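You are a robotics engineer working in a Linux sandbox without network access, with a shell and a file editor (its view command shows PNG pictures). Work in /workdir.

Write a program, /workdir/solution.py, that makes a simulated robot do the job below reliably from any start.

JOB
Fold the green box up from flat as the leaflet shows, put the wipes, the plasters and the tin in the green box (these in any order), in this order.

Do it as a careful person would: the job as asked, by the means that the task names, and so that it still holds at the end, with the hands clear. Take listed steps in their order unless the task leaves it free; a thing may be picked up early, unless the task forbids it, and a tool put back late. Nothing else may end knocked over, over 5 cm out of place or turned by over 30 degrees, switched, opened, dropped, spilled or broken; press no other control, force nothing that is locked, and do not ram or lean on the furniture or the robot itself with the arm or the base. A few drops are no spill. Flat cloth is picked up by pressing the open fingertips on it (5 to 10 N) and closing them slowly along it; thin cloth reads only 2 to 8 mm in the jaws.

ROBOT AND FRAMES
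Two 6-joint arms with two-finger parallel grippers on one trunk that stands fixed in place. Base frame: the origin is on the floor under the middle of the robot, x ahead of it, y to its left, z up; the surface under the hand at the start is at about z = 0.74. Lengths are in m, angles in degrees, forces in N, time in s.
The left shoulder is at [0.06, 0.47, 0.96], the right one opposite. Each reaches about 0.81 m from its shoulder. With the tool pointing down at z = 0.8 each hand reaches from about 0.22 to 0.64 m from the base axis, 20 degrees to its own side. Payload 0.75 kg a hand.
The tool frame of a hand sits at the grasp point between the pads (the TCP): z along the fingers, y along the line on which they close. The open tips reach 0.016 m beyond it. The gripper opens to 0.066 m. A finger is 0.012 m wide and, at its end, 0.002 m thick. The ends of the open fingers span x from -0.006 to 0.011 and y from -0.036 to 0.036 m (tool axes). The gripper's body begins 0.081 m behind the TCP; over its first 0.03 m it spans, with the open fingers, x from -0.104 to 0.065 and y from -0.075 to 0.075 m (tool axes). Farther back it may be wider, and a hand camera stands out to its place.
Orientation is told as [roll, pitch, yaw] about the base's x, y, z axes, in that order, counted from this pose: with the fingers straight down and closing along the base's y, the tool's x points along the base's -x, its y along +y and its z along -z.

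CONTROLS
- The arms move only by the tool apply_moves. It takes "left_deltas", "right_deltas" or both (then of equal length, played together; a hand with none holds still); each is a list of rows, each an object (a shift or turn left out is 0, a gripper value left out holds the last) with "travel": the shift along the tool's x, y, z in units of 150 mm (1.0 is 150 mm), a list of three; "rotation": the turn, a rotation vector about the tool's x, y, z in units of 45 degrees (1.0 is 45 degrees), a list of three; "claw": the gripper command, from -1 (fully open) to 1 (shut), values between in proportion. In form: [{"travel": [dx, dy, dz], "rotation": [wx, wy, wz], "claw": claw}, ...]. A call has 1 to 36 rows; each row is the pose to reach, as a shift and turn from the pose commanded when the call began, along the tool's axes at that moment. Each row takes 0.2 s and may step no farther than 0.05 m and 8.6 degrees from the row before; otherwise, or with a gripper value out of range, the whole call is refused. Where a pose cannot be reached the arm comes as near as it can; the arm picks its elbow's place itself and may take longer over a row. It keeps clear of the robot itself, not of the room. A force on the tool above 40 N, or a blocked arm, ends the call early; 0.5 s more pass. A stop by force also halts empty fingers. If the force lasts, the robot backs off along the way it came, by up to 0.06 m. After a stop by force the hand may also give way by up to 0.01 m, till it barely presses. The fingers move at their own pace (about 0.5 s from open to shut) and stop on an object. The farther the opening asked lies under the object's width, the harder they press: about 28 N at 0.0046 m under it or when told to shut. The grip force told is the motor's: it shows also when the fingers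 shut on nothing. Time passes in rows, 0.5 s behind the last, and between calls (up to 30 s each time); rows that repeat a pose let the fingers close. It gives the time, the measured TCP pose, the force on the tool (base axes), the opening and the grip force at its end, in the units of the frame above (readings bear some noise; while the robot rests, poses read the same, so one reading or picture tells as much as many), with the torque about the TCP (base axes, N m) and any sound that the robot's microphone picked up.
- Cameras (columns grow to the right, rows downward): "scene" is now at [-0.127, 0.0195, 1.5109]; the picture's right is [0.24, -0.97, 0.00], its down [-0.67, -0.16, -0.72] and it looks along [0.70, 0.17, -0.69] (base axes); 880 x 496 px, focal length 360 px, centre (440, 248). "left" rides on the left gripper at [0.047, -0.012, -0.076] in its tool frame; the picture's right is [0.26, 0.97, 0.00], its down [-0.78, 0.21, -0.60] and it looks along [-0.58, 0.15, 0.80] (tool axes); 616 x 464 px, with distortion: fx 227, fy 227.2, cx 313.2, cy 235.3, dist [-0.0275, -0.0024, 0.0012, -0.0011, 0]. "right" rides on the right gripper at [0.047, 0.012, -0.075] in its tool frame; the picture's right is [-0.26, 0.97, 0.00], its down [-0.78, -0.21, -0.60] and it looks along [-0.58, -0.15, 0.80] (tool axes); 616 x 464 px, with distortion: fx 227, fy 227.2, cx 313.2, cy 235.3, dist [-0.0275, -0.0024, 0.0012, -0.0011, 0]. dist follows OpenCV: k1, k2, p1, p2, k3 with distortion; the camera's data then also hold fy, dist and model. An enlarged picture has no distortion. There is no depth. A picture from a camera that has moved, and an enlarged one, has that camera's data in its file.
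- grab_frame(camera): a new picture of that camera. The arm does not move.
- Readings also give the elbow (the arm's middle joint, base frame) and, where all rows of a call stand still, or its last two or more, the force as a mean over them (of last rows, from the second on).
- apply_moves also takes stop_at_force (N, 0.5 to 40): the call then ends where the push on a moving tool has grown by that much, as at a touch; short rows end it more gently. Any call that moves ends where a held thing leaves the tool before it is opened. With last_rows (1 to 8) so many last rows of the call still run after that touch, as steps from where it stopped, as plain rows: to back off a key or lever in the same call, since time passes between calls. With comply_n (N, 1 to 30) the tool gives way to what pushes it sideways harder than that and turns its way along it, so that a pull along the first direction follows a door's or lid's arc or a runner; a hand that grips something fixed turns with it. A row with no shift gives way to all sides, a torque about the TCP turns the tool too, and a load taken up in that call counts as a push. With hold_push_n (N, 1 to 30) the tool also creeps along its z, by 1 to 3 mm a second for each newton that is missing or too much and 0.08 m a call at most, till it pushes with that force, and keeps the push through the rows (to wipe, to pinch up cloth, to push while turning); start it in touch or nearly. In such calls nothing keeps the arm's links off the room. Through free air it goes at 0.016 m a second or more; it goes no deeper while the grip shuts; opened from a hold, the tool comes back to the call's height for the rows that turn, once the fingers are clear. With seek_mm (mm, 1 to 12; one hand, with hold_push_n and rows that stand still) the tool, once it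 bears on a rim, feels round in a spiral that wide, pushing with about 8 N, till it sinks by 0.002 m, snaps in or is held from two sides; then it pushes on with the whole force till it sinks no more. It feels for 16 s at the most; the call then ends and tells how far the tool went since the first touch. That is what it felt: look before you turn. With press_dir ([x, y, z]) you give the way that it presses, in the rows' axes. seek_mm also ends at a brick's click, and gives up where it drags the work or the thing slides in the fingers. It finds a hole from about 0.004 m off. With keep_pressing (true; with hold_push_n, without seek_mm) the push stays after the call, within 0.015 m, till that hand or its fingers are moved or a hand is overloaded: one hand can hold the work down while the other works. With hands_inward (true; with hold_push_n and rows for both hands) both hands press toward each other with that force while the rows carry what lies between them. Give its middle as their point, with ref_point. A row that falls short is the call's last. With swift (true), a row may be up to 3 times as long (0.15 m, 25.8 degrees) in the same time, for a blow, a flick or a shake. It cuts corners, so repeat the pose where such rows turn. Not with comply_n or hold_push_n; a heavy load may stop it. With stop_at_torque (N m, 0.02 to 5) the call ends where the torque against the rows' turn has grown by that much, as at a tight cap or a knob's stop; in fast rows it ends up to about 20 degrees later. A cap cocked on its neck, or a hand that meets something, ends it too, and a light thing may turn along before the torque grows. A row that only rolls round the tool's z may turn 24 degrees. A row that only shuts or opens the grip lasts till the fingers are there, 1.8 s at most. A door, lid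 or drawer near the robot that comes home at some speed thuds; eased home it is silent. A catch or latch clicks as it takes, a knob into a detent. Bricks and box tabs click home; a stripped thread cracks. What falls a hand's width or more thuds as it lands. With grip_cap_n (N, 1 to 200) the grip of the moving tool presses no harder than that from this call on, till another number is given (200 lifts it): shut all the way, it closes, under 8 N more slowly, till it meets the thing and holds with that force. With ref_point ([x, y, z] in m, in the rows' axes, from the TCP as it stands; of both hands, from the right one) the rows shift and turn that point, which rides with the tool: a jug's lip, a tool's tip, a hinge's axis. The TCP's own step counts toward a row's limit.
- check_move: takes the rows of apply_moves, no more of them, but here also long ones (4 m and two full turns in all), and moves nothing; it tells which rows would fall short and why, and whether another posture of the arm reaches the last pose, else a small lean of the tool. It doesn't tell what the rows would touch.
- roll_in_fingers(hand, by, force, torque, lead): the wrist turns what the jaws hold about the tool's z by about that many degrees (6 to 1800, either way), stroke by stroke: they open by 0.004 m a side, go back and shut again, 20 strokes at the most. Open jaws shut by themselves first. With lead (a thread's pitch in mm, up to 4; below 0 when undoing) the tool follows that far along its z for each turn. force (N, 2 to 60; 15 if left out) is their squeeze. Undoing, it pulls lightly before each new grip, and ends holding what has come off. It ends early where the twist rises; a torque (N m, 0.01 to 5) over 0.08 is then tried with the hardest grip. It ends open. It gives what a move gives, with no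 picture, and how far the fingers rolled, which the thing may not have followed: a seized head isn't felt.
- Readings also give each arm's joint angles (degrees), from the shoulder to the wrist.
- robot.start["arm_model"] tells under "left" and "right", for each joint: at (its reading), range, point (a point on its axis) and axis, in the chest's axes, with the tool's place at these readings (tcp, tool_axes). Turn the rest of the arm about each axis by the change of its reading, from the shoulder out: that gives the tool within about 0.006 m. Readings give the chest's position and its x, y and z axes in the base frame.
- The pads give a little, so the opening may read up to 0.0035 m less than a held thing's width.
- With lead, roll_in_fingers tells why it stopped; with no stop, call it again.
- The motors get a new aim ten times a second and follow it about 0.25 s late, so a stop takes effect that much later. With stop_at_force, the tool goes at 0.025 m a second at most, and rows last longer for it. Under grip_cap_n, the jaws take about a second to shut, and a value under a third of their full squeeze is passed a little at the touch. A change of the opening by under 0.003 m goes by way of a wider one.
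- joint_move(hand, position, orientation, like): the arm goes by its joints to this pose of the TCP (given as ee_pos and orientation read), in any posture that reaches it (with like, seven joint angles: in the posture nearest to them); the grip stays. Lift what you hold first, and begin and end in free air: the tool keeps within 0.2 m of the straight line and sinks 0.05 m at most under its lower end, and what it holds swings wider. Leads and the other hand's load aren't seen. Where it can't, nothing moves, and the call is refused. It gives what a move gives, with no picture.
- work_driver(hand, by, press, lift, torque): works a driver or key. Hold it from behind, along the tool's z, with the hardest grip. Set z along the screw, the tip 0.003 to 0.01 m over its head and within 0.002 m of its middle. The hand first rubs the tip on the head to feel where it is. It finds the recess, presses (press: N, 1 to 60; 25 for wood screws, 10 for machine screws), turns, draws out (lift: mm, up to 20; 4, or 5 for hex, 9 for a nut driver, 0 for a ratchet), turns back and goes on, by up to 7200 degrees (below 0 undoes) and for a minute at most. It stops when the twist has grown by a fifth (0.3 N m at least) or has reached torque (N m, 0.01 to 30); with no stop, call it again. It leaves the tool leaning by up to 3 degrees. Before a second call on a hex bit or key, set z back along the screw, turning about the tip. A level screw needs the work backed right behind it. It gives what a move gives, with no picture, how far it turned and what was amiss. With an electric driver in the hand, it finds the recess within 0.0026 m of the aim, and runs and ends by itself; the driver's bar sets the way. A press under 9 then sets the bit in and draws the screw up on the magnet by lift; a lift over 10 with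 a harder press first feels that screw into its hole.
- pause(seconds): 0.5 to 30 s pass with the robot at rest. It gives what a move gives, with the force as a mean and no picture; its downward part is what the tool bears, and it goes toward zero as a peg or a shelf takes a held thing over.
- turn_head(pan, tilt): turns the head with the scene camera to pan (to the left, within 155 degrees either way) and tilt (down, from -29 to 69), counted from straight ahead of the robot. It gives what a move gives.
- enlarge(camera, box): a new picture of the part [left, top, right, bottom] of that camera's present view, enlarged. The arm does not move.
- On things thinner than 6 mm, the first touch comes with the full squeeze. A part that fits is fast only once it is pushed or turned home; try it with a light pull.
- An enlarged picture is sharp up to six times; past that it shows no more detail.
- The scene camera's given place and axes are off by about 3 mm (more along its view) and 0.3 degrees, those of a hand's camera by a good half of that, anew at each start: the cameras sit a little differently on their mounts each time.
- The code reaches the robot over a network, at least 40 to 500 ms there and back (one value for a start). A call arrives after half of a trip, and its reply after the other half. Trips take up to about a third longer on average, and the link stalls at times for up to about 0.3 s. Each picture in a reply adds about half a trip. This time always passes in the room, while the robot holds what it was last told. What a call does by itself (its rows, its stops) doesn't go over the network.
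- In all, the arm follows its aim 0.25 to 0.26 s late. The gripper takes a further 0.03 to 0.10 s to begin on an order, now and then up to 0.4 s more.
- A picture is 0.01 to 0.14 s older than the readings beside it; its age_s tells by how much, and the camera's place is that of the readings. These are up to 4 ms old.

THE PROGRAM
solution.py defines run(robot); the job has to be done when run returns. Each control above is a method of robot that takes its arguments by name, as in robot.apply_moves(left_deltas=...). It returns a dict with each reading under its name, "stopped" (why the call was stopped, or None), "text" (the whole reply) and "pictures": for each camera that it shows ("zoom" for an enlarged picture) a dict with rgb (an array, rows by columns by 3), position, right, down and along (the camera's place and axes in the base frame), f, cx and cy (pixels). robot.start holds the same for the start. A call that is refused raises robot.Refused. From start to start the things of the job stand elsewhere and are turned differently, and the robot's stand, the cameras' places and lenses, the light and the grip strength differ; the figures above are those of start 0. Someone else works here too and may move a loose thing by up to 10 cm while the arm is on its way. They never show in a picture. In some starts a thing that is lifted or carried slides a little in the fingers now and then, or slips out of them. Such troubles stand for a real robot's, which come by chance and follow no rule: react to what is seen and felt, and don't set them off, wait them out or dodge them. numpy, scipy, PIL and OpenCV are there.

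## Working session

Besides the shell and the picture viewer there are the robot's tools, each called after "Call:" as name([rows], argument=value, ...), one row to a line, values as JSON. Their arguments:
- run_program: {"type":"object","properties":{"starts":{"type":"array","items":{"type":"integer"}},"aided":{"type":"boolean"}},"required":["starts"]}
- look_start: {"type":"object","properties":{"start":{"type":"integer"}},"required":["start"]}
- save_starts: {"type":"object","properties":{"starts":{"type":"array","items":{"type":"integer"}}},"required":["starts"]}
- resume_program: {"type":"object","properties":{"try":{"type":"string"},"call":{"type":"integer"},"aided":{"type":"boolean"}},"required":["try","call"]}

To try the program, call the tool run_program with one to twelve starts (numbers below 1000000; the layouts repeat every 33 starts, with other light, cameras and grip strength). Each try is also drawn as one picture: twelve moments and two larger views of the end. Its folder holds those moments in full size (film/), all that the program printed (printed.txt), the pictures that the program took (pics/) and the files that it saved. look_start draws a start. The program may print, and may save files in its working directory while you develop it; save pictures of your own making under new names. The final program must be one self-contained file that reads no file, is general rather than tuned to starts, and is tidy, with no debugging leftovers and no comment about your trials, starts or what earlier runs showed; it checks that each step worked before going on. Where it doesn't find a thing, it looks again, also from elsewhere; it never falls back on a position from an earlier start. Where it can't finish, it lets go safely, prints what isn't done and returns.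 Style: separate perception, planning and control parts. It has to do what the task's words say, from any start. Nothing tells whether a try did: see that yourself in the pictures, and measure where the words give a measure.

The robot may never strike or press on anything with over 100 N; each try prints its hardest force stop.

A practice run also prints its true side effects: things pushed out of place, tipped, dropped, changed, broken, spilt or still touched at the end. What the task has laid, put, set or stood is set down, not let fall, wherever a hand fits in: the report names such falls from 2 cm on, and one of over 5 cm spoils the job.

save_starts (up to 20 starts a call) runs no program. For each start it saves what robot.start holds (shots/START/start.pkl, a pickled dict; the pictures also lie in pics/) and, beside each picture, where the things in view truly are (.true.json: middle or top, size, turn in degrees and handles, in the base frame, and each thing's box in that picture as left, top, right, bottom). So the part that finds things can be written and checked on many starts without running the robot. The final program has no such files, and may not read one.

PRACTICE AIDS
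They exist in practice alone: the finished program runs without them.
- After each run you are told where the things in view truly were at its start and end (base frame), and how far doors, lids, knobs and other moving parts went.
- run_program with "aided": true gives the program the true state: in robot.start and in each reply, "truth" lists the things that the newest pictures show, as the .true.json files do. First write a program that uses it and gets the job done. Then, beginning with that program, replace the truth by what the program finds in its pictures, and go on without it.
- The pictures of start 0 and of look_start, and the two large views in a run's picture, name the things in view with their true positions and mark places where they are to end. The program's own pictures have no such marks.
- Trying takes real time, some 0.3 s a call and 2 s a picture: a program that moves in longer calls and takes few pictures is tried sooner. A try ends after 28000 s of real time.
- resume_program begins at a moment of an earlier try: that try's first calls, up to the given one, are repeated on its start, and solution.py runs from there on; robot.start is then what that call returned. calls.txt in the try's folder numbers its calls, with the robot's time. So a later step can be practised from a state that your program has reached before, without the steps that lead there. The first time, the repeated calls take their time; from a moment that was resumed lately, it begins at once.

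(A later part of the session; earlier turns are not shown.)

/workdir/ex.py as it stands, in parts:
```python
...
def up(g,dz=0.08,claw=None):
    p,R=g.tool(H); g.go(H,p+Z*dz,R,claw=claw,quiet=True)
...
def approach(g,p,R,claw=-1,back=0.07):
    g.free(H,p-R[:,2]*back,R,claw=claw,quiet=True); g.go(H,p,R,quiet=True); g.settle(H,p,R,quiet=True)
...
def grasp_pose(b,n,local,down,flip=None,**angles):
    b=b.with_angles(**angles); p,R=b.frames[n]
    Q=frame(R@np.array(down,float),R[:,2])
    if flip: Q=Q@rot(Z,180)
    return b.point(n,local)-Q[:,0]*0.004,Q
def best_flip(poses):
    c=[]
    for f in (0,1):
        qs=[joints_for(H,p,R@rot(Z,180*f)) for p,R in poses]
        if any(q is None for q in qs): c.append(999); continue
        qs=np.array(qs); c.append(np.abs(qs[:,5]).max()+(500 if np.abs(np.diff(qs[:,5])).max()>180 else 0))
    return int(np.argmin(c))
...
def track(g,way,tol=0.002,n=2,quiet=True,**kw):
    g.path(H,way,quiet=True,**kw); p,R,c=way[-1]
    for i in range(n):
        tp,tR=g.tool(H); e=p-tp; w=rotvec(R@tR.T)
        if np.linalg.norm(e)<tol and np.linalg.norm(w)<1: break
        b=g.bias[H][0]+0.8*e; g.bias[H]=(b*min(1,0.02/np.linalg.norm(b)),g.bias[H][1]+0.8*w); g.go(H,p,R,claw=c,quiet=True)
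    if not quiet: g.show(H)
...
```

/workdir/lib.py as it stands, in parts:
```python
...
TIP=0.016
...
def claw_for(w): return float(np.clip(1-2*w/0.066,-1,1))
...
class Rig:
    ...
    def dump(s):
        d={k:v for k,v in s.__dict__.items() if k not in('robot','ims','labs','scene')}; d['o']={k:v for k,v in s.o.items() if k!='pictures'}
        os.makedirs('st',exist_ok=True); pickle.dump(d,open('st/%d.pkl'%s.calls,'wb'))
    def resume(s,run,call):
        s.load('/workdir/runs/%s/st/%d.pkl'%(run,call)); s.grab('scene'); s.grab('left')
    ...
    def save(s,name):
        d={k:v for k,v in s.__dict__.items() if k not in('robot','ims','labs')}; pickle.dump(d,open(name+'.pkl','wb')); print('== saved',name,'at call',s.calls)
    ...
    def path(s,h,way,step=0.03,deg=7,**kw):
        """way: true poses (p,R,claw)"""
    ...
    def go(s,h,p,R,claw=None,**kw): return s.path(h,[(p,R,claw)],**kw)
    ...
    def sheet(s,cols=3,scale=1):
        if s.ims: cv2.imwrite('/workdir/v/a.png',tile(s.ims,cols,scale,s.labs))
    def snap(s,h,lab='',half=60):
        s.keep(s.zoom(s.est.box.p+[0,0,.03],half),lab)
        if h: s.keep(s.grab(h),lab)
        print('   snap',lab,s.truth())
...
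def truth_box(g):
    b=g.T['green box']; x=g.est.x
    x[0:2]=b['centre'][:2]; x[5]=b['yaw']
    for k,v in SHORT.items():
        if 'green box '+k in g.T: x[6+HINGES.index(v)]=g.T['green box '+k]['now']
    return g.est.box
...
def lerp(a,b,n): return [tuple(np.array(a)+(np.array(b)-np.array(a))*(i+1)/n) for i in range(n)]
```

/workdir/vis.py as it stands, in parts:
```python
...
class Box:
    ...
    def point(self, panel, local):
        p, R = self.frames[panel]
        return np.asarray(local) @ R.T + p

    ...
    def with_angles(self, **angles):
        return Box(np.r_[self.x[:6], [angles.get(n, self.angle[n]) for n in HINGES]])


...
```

View /workdir/v/a.png

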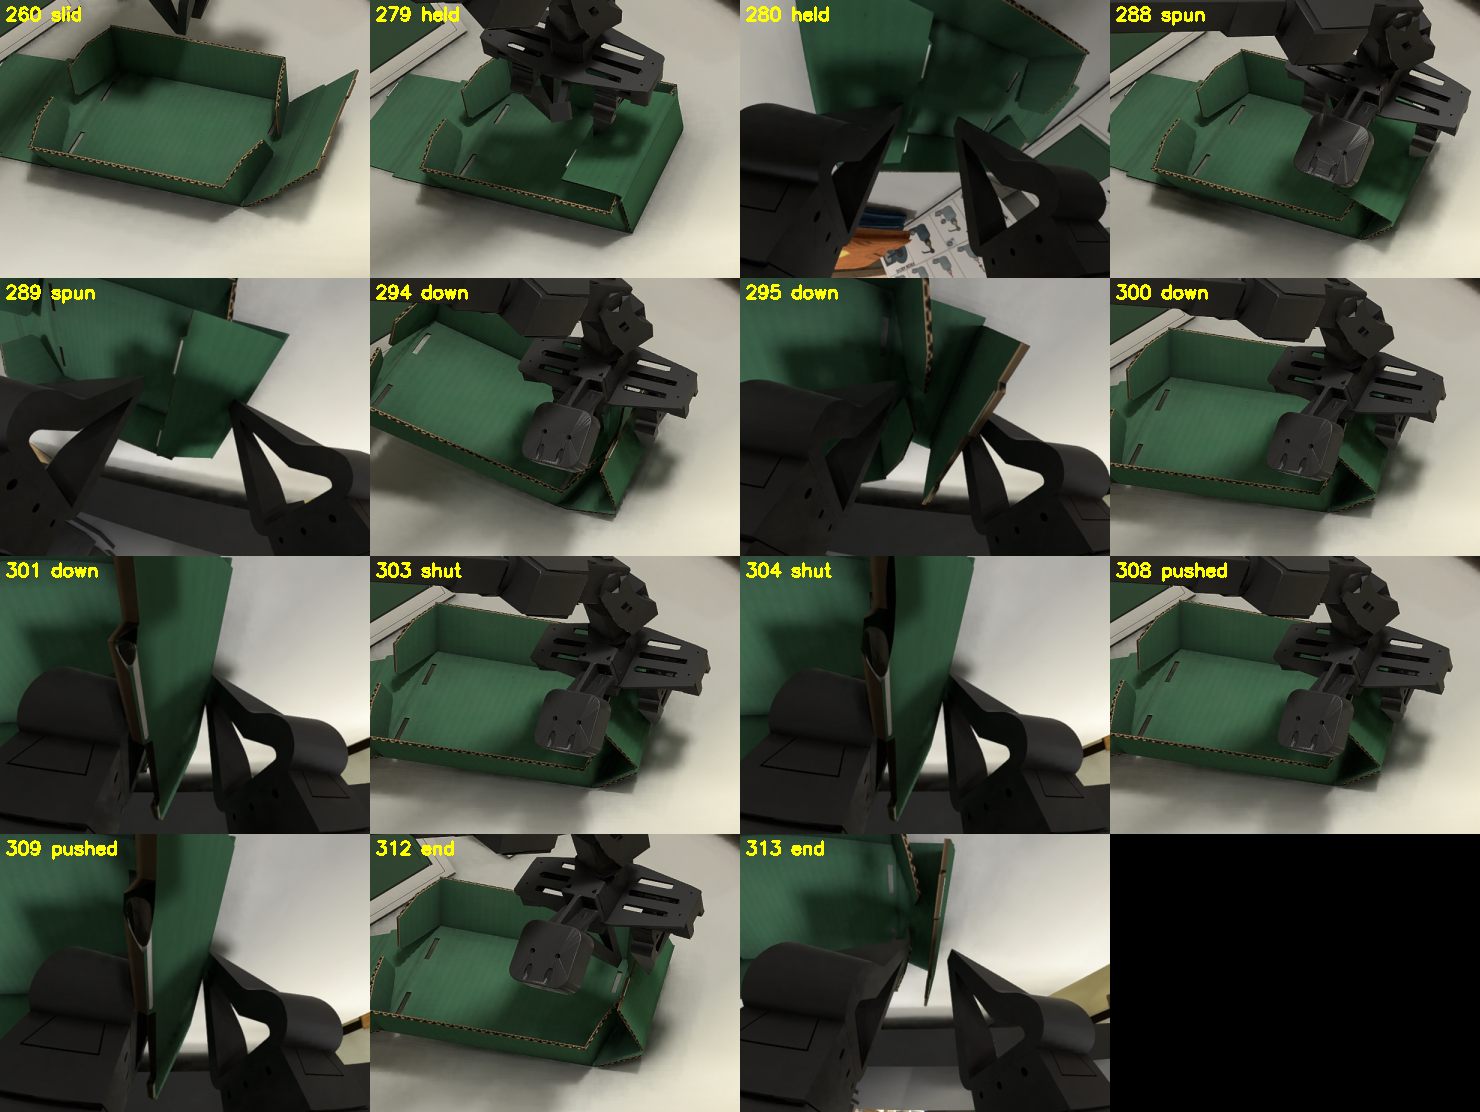

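```bash
cd /workdir
cat >> ex.py <<'E'
def jaw_rows(way,w0):
    """way of (p,R,w) -> rows with the claw stepping by 3 mm or more"""
    out=[]
    for i,(p,R,w) in enumerate(way):
        if abs(w-w0)>=0.0031: w0=w
        out.append((p,R,claw_for(w0)))
    return out,w0
def tuck2(g,m,lean=42,r=0.036,cap=8,stop=None):
    b=truth_box(g); sx=-1 if m=='L' else 1; n=m+'i'; a0=sum(b.angle[m+k] for k in 'oti')
    u=b.R[:,0]*sx; axis=np.cross(u,Z); O=b.point('base',[sx*0.0983,0,0])
    def shape(psi):
        a=[b.angle[m+k] for k in 'oti']; o=min(90,a[0]+(psi-a0)*0.55); t=(psi-o)/2
        return b.with_angles(**{m+'o':o,m+'t':t,m+'i':t})
    def tip(a,dz=0): return shape(a).point(n,[sx*(0.1632+r),0,dz])
    def P(a,f=0):
        R=grasp_pose(shape(min(a,90+lean)),n,[0,0,0],[-sx,0,0],f)[1]
        return tip(a)-R[:,2]*TIP-R[:,0]*0.004,R
    f=best_flip([P(a) for a in (a0,90,180)])
    approach(g,*P(a0,f),claw=claw_for(0.03),back=0.04)
    g.go(H,*P(a0,f),claw=1,grip_cap_n=cap); last=a0
    for a in (90,90+lean,160):
        track(g,[(*P(x,f),None) for x in np.linspace(last,a,6)[1:]],quiet=False); last=a
    Rv=rot(axis,-lean)@P(180,f)[1]
    def hold(side,x,z,roll,w):
        Q=rot(axis,roll); R=Q@Rv
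        return O+u*x/1000+Z*z/1000-side*Q@u*w/2000-R[:,2]*TIP-R[:,0]*0.004,R,w/1000
    w0=[0.008]
    def seg(side,*keys,**kw):
        way=[]
        for a,c in zip(keys,keys[1:]):
            k=int(max(2,abs(c[3]-a[3])//3.2,abs(c[2]-a[2])//5,np.hypot(c[0]-a[0],c[1]-a[1])//5))
            way+=[hold(side,*v) for v in lerp(a,c,k)]
        rows,w0[0]=jaw_rows(way,w0[0]); track(g,rows,quiet=False,n=1,tol=0.003,**kw)
    pt=tip(160,-CARD/2)-O; x0,z0=pt@u*1000,pt[2]*1000
    seg(1,(x0,z0,lean,10),(-38,58,lean,23))
    seg(1,(-38,58,lean,23),(-38,56,20,33),(-38,56,-15,33)); g.snap(H,'held')
    seg(1,(-38,56,-15,33),(-38,56,-15,4))
    g.save('closed'); g.snap(H,'closed')
    seg(-1,(-42,57,-15,4),(-42,55,25,4),(-42,55,25,64)); g.snap(H,'open')
    seg(-1,(-42,55,25,64),(-42,54,-15,64)); g.snap(H,'over'); g.save('over')
    seg(-1,(-42,54,-15,64),(-40,40,-12,51),grip_cap_n=200)
    seg(-1,(-40,40,-12,51),(-32,26,-5,38)); g.snap(H,'down')
    seg(-1,(-32,26,-5,38),(-18,19,0,21)); g.snap(H,'down'); g.save('squeeze')
    p,R,_=hold(-1,-8.5,19,0,10); g.go(H,p,R,claw=1); g.snap(H,'shut')
    for dz in (0.003,0.006,0.009): g.go(H,p-Z*dz,R)
    g.snap(H,'pushed')
    g.go(H,p,R,claw=claw_for(0.03)); up(g); g.snap(H,'end')
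E
cat > solution.py <<'E'
import os,sys
sys.path.insert(0,"/workdir")
from ex import *
def run(robot):
    g=Rig(robot); g.resume('020_start9',260)
    try:
        tuck2(g,'R')
    finally: g.dump(); g.sheet(4,0.6)
E
cat > pr.sh <<'E'
#!/bin/bash
# last run's prints, shortened
d=$(ls -d /workdir/runs/* | tail -1); cut -c1-${1:-300} $d/printed.txt | sed -E 's/ t [0-9.]+ l / /; s/ +/ /g'
E
chmod +x pr.sh
```

```text
(no output)
```

Call:
resume_program(try="020_start9", call=260, aided=true)

```text
start 9: the program ran to its end; ended at 482 s after 54 calls; force stops 0; side effects: gift right roll is still touched; picture: runs/023_start9/film.png
truly, at the start (base frame, m): green box middle [0.352, 0.179, 0.741], turned -60.0 degrees; wipes middle [0.447, -0.154, 0.762], turned -46.0 degrees; green box inside top [0.356, 0.181, 0.743], turned -60.0 degrees; plasters middle [0.501, -0.095, 0.759], turned -42.0 degrees; tin middle [0.555, -0.036, 0.761], turned -42.0 degrees; green box front wall middle [0.273, 0.134, 0.741], turned to 0.0 degrees (shut 90.0, open 0.0); green box right front ear middle [0.335, 0.028, 0.741], turned to 0.0 degrees (shut 90.0, open 0.0); green box left outer wall middle [0.289, 0.289, 0.741], turned to 0.0 degrees (shut 90.0, open 0.0); green box left front ear middle [0.214, 0.24, 0.741], turned to 0.0 degrees (shut 90.0, open 0.0); green box right inner wall middle [0.447, 0.012, 0.741], turned to 0.0 degrees (shut 90.0, open 0.0); green box back wall middle [0.431, 0.224, 0.741], turned to 0.0 degrees (shut 90.0, open 0.0); small bamboo board middle [0.504, -0.091, 0.743], turned -42.0 degrees; green box left wall top middle [0.273, 0.317, 0.741], turned to 0.0 degrees (shut 90.0, open 0.0); green box right wall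 top middle [0.431, 0.04, 0.741], turned to 0.0 degrees (shut 90.0, open 0.0); green box right outer wall middle [0.415, 0.068, 0.741], turned to 0.0 degrees (shut 90.0, open 0.0); green box left back ear middle [0.369, 0.329, 0.741], turned to 0.0 degrees (shut 90.0, open 0.0)
truly, at the end (base frame, m): green box middle [0.42, 0.304, 0.8], turned -127.0 degrees; wipes middle [0.447, -0.154, 0.762], turned -46.0 degrees; green box inside top [0.423, 0.301, 0.801], turned -127.0 degrees; plasters middle [0.501, -0.095, 0.759], turned -42.0 degrees; tin middle [0.555, -0.036, 0.761], turned -42.0 degrees; green box right inner wall middle [0.344, 0.205, 0.85], turned to 37.3 degrees (shut 90.0, open 0.0); green box right wall top middle [0.337, 0.195, 0.821], turned to 33.0 degrees (shut 90.0, open 0.0); green box right outer wall middle [0.35, 0.212, 0.797], turned to 60.1 degrees (shut 90.0, open 0.0); green box right front ear middle [0.322, 0.246, 0.808], turned to 79.0 degrees (shut 90.0, open 0.0); green box right back ear middle [0.39, 0.193, 0.808], turned to 78.8 degrees (shut 90.0, open 0.0); green box front wall middle [0.361, 0.34, 0.827], turned to 74.5 degrees (shut 90.0, open 0.0); green box back wall middle [0.471, 0.256, 0.827], turned to 74.0 degrees (shut 90.0, open 0.0); green box left front ear middle [0.44, 0.401, 0.857], turned to 77.0 degrees (shut 90.0, open 0.0); green box left back ear middle [0.51, 0.349, 0.858], turned to 74.0 degrees (shut 90.0, open 0.0); green box left outer wall middle [0.492, 0.398, 0.806], turned to -51.7 degrees (shut 90.0, open 0.0); green box left wall top middle [0.507, 0.418, 0.786], turned to -5.4 degrees (shut 90.0, open 0.0)
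truly, parts that move: green box front wall turns from 90 (shut) to 0 (open) degrees: 0 at the start, 0 to 76.4 on the way, 74.5 at the end; green box right front ear turns from 90 (shut) to 0 (open) degrees: 0 at the start, 0 to 101.3 on the way, 79 at the end; green box left outer wall turns from 90 (shut) to 0 (open) degrees: 0 at the start, -70.7 to 1.6 on the way, -51.7 at the end; green box left front ear turns from 90 (shut) to 0 (open) degrees: 0 at the start, 0 to 77.4 on the way, 77 at the end; green box right inner wall turns from 90 (shut) to 0 (open) degrees: 0 at the start, -0.3 to 69.3 on the way, 37.3 at the end; green box back wall turns from 90 (shut) to 0 (open) degrees: 0 at the start, 0 to 75.6 on the way, 74 at the end; green box left wall top turns from 90 (shut) to 0 (open) degrees: 0 at the start, -15.7 to 0.1 on the way, -5.4 at the end; green box right wall top turns from 90 (shut) to 0 (open) degrees: 0 at the start, -0.5 to 66.7 on the way, 33 at the end
 saved over at call 293
295 t 466.4 l tip [79.7  5.5 36.4] err [3.3 2.  0.3] [ 0.  -0.   0.7] F [1.0, -2.1, 2.1] w 0.0509 0.7   | [0.432, 0.307, 0.783] -125.0 t25 F=75.8 B=74.8 LF=77.1 RF=74.3 LB=74.1 RB=75.1 Lo=-57 Lt=-12.1 Ro=39.8 Rt=38.9 Ri=44.1
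296 t 468.2 l tip [83.   4.6 25.3] err [ 1.7  1.5 -0.4] [ 0.1 -0.1  0.2] F [-0.3, -2.5, 1.5] w 0.0383 0.7   | [0.434, 0.311, 0.785] -126.0 t26 F=75.8 B=74.8 LF=77.1 RF=74.2 LB=74.1 RB=75 Lo=-61.7 Lt=-11.5 Ro=35.9 Rt=37.7 Ri=42.9
   snap down | [0.434, 0.311, 0.785] -126.0 t26 F=75.8 B=74.8 LF=77.1 RF=74.2 LB=74.1 RB=75 Lo=-62 Lt=-11.2 Ro=35.8 Rt=37.7 Ri=42.9
300 t 471.9 l tip [87.9  4.1 19.7] err [ 1.8  2.4 -0.7] [-0.1  0.1  0.5] F [0.5, -0.6, 1.6] w 0.0211 1.0   | [0.436, 0.314, 0.786] -126.0 t27 F=75.8 B=74.8 LF=77.1 RF=74 LB=74.1 RB=74.8 Lo=-66.3 Lt=-9.5 Ro=38.9 Rt=35.9 Ri=41
   snap down | [0.436, 0.314, 0.786] -126.0 t27 F=75.8 B=74.8 LF=77.1 RF=74 LB=74.1 RB=74.8 Lo=-66.3 Lt=-9.4 Ro=39 Rt=35.8 Ri=41
== saved squeeze at call 302
303 t 474.2 l tip [90.8  3.4 19.4] err [ 1.8  3.6 -1. ] [ 0.   0.1 -0.5] F [-0.1, -0.9, 1.7] w 0.0018 31.0   | [0.438, 0.318, 0.788] -126.0 t28 F=75.8 B=74.8 LF=77.1 RF=74 LB=74 RB=74.7 Lo=-70.6 Lt=-8.6 Ro=40.1 Rt=36 Ri=42.1
   snap shut | [0.438, 0.318, 0.788] -126.0 t28 F=75.8 B=74.8 LF=77.1 RF=74 LB=74 RB=74.7 Lo=-70.6 Lt=-8.5 Ro=40.1 Rt=36 Ri=42.2
306 t 476.0 l tip [91.4  3.  16.3] err [ 1.2  3.4 -1.1] [-0.   0.2 -0.6] F [0.1, -0.1, 2.4] w 0.0018 31.2   | [0.438, 0.318, 0.788] -126.0 t28 F=75.8 B=74.8 LF=77.1 RF=74 LB=74 RB=74.7 Lo=-70.7 Lt=-8.5 Ro=37.3 Rt=37.1 Ri=43.9
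307 t 476.9 l tip [91.9  2.9 14. ] err [ 0.8  3.  -0.4] [-0.1  0.2 -0.5] F [-0.3, -0.7, 3.0] w 0.0018 31.2   | [0.438, 0.318, 0.788] -126.0 t28 F=75.8 B=74.8 LF=77.1 RF=74 LB=74 RB=74.7 Lo=-70.7 Lt=-8.5 Ro=34.9 Rt=38.2 Ri=45.3
308 t 477.9 l tip [92.7  3.1 11.2] err [ 0.6  2.3 -0.2] [-0.1  0.2 -0.6] F [-0.6, -1.6, 2.2] w 0.0018 31.8   | [0.438, 0.318, 0.788] -126.0 t28 F=75.8 B=74.8 LF=77.1 RF=74 LB=74 RB=74.7 Lo=-70.7 Lt=-8.5 Ro=32.2 Rt=39.3 Ri=46.9
   snap pushed | [0.438, 0.318, 0.788] -126.0 t28 F=75.8 B=74.8 LF=77.1 RF=74 LB=74 RB=74.7 Lo=-70.7 Lt=-8.5 Ro=32.1 Rt=39.3 Ri=47
311 t 480.2 l tip [91.3 -0.8 11.2] err [-1.7  5.3 -9.3] [0.8 0.9 0.3] F [0.6, -2.5, -0.9] w 0.0304 0.2   | [0.43, 0.31, 0.784] -126.0 t26 F=75.6 B=74.8 LF=77 RF=73.9 LB=74 RB=74.6 Lo=-63.9 Lt=-6.8 Ro=37.9 Rt=33.3 Ri=38.5
   snap end | [0.42, 0.304, 0.8] -127.0 t14 F=74.5 B=74 LF=77 RF=79 LB=74 RB=78.7 Lo=-51.7 Lt=-5.4 Ro=60.1 Rt=33 Ri=37.3
```

```bash
cd /workdir && ./pr.sh | sed -E 's/L[FB]=[0-9.]* //g' | grep -v snap | head -12
```

```text
268 tip [168.8 4.3 72.5] err [ 0.8 0.7 -0.1] [ 0.1 -0.3 -0. ] F [0.9, -3.1, 0.1] w 0.0025 9.6 | [0.399, 0.275, 0.742] -124.0 t0 F=75.9 B=74.6 RF=74.2 RB=75.3 Ro=45.5
270 tip [121.8 4.4 99.3] err [ 0.1 -0.5 1.4] [-0.2 -0.1 -0.2] F [2.3, -2.7, -0.1] w 0.0025 9.4 | [0.397, 0.271, 0.742] -124.0 t0 F=74.9 B=74.2 RF=84 RB=83.8 Lo=0.7 Ro=73.2 Rt=7.6 Ri=7.8
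273 tip [72.7 4.3 93.2] err [-0.2 -0.9 0.5] [-0.5 0.3 0.1] F [-3.5, 0.2, 0.6] w 0.0027 9.6 | [0.398, 0.275, 0.742] -124.0 t0 F=74.9 B=74.2 RF=93.3 RB=93.5 Ro=91.2 Rt=21 Ri=17.7
276 tip [58.8 7.3 78.8] err [ 3.6 -0.3 1.5] [-0.2 -0.4 0.5] F [-0.3, -0.5, 9.4] w 0.0075 10.2 | [0.403, 0.274, 0.741] -125.0 t0 F=74.9 B=74.2 RF=97.6 RB=98 Ro=91.8 Rt=43.7 Ri=15.6
277 tip [51.4 3.4 50.2] err [-0.2 0.6 -1.5] [0.2 0.3 0.2] F [-2.6, -0.4, 8.6] w 0.0238 3.9 | [0.402, 0.275, 0.741] -125.0 t0 F=75.7 B=75.2 RF=101.3 RB=101.9 Ro=93 Rt=49.9 Ri=49.1
279 tip [40.9 1.4 56.4] err [-0.2 4.1 -5.4] [1. 0.3 0.1] F [-1.9, 1.2, 0.7] w 0.0327 0.0 | [0.402, 0.274, 0.741] -125.0 t0 F=75.6 B=75.3 RF=88.9 RB=89.1 Ro=87.3 Rt=46 Ri=67.7
283 tip [56. 3.4 56.8] err [ 0.8 2.2 -1.3] [ 0.6 -0. 0.3] F [-1.0, 2.8, 1.9] w 0.0031 0.0 | [0.4, 0.269, 0.742] -125.0 t0 F=75.6 B=75.4 RF=87.4 RB=87.4 Ro=83.1 Rt=45.3 Ri=63.1
== saved closed at call 283
287 tip [86.4 5.8 69.9] err [ 0.9 -1.9 -0. ] [-0.2 -0.1 0.1] F [1.4, -1.0, -1.7] w 0.0638 0.1 | [0.402, 0.267, 0.741] -125.0 t0 F=75.6 B=75.5 RF=77.6 RB=77.6 Ro=55.2 Rt=31.5 Ri=43.8
291 tip [99.7 4.7 49.5] err [ -6.7 -10.5 2.5] [-0.6 -0.4 -1.3] F [-4.5, -2.7, 4.4] w 0.0645 1.5 | [0.41, 0.279, 0.758] -125.0 t10 F=76.2 B=74.8 RF=70.8 RB=75.5 Lo=-12.4 Lt=-12.2 Ro=36.9 Rt=66.7 Ri=47.9
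== saved over at call 293
295 tip [79.7 5.5 36.4] err [3.3 2. 0.3] [ 0. -0. 0.7] F [1.0, -2.1, 2.1] w 0.0509 0.7 | [0.432, 0.307, 0.783] -125.0 t25 F=75.8 B=74.8 RF=74.3 RB=75.1 Lo=-57 Lt=-12.1 Ro=39.8 Rt=38.9 Ri=44.1
```

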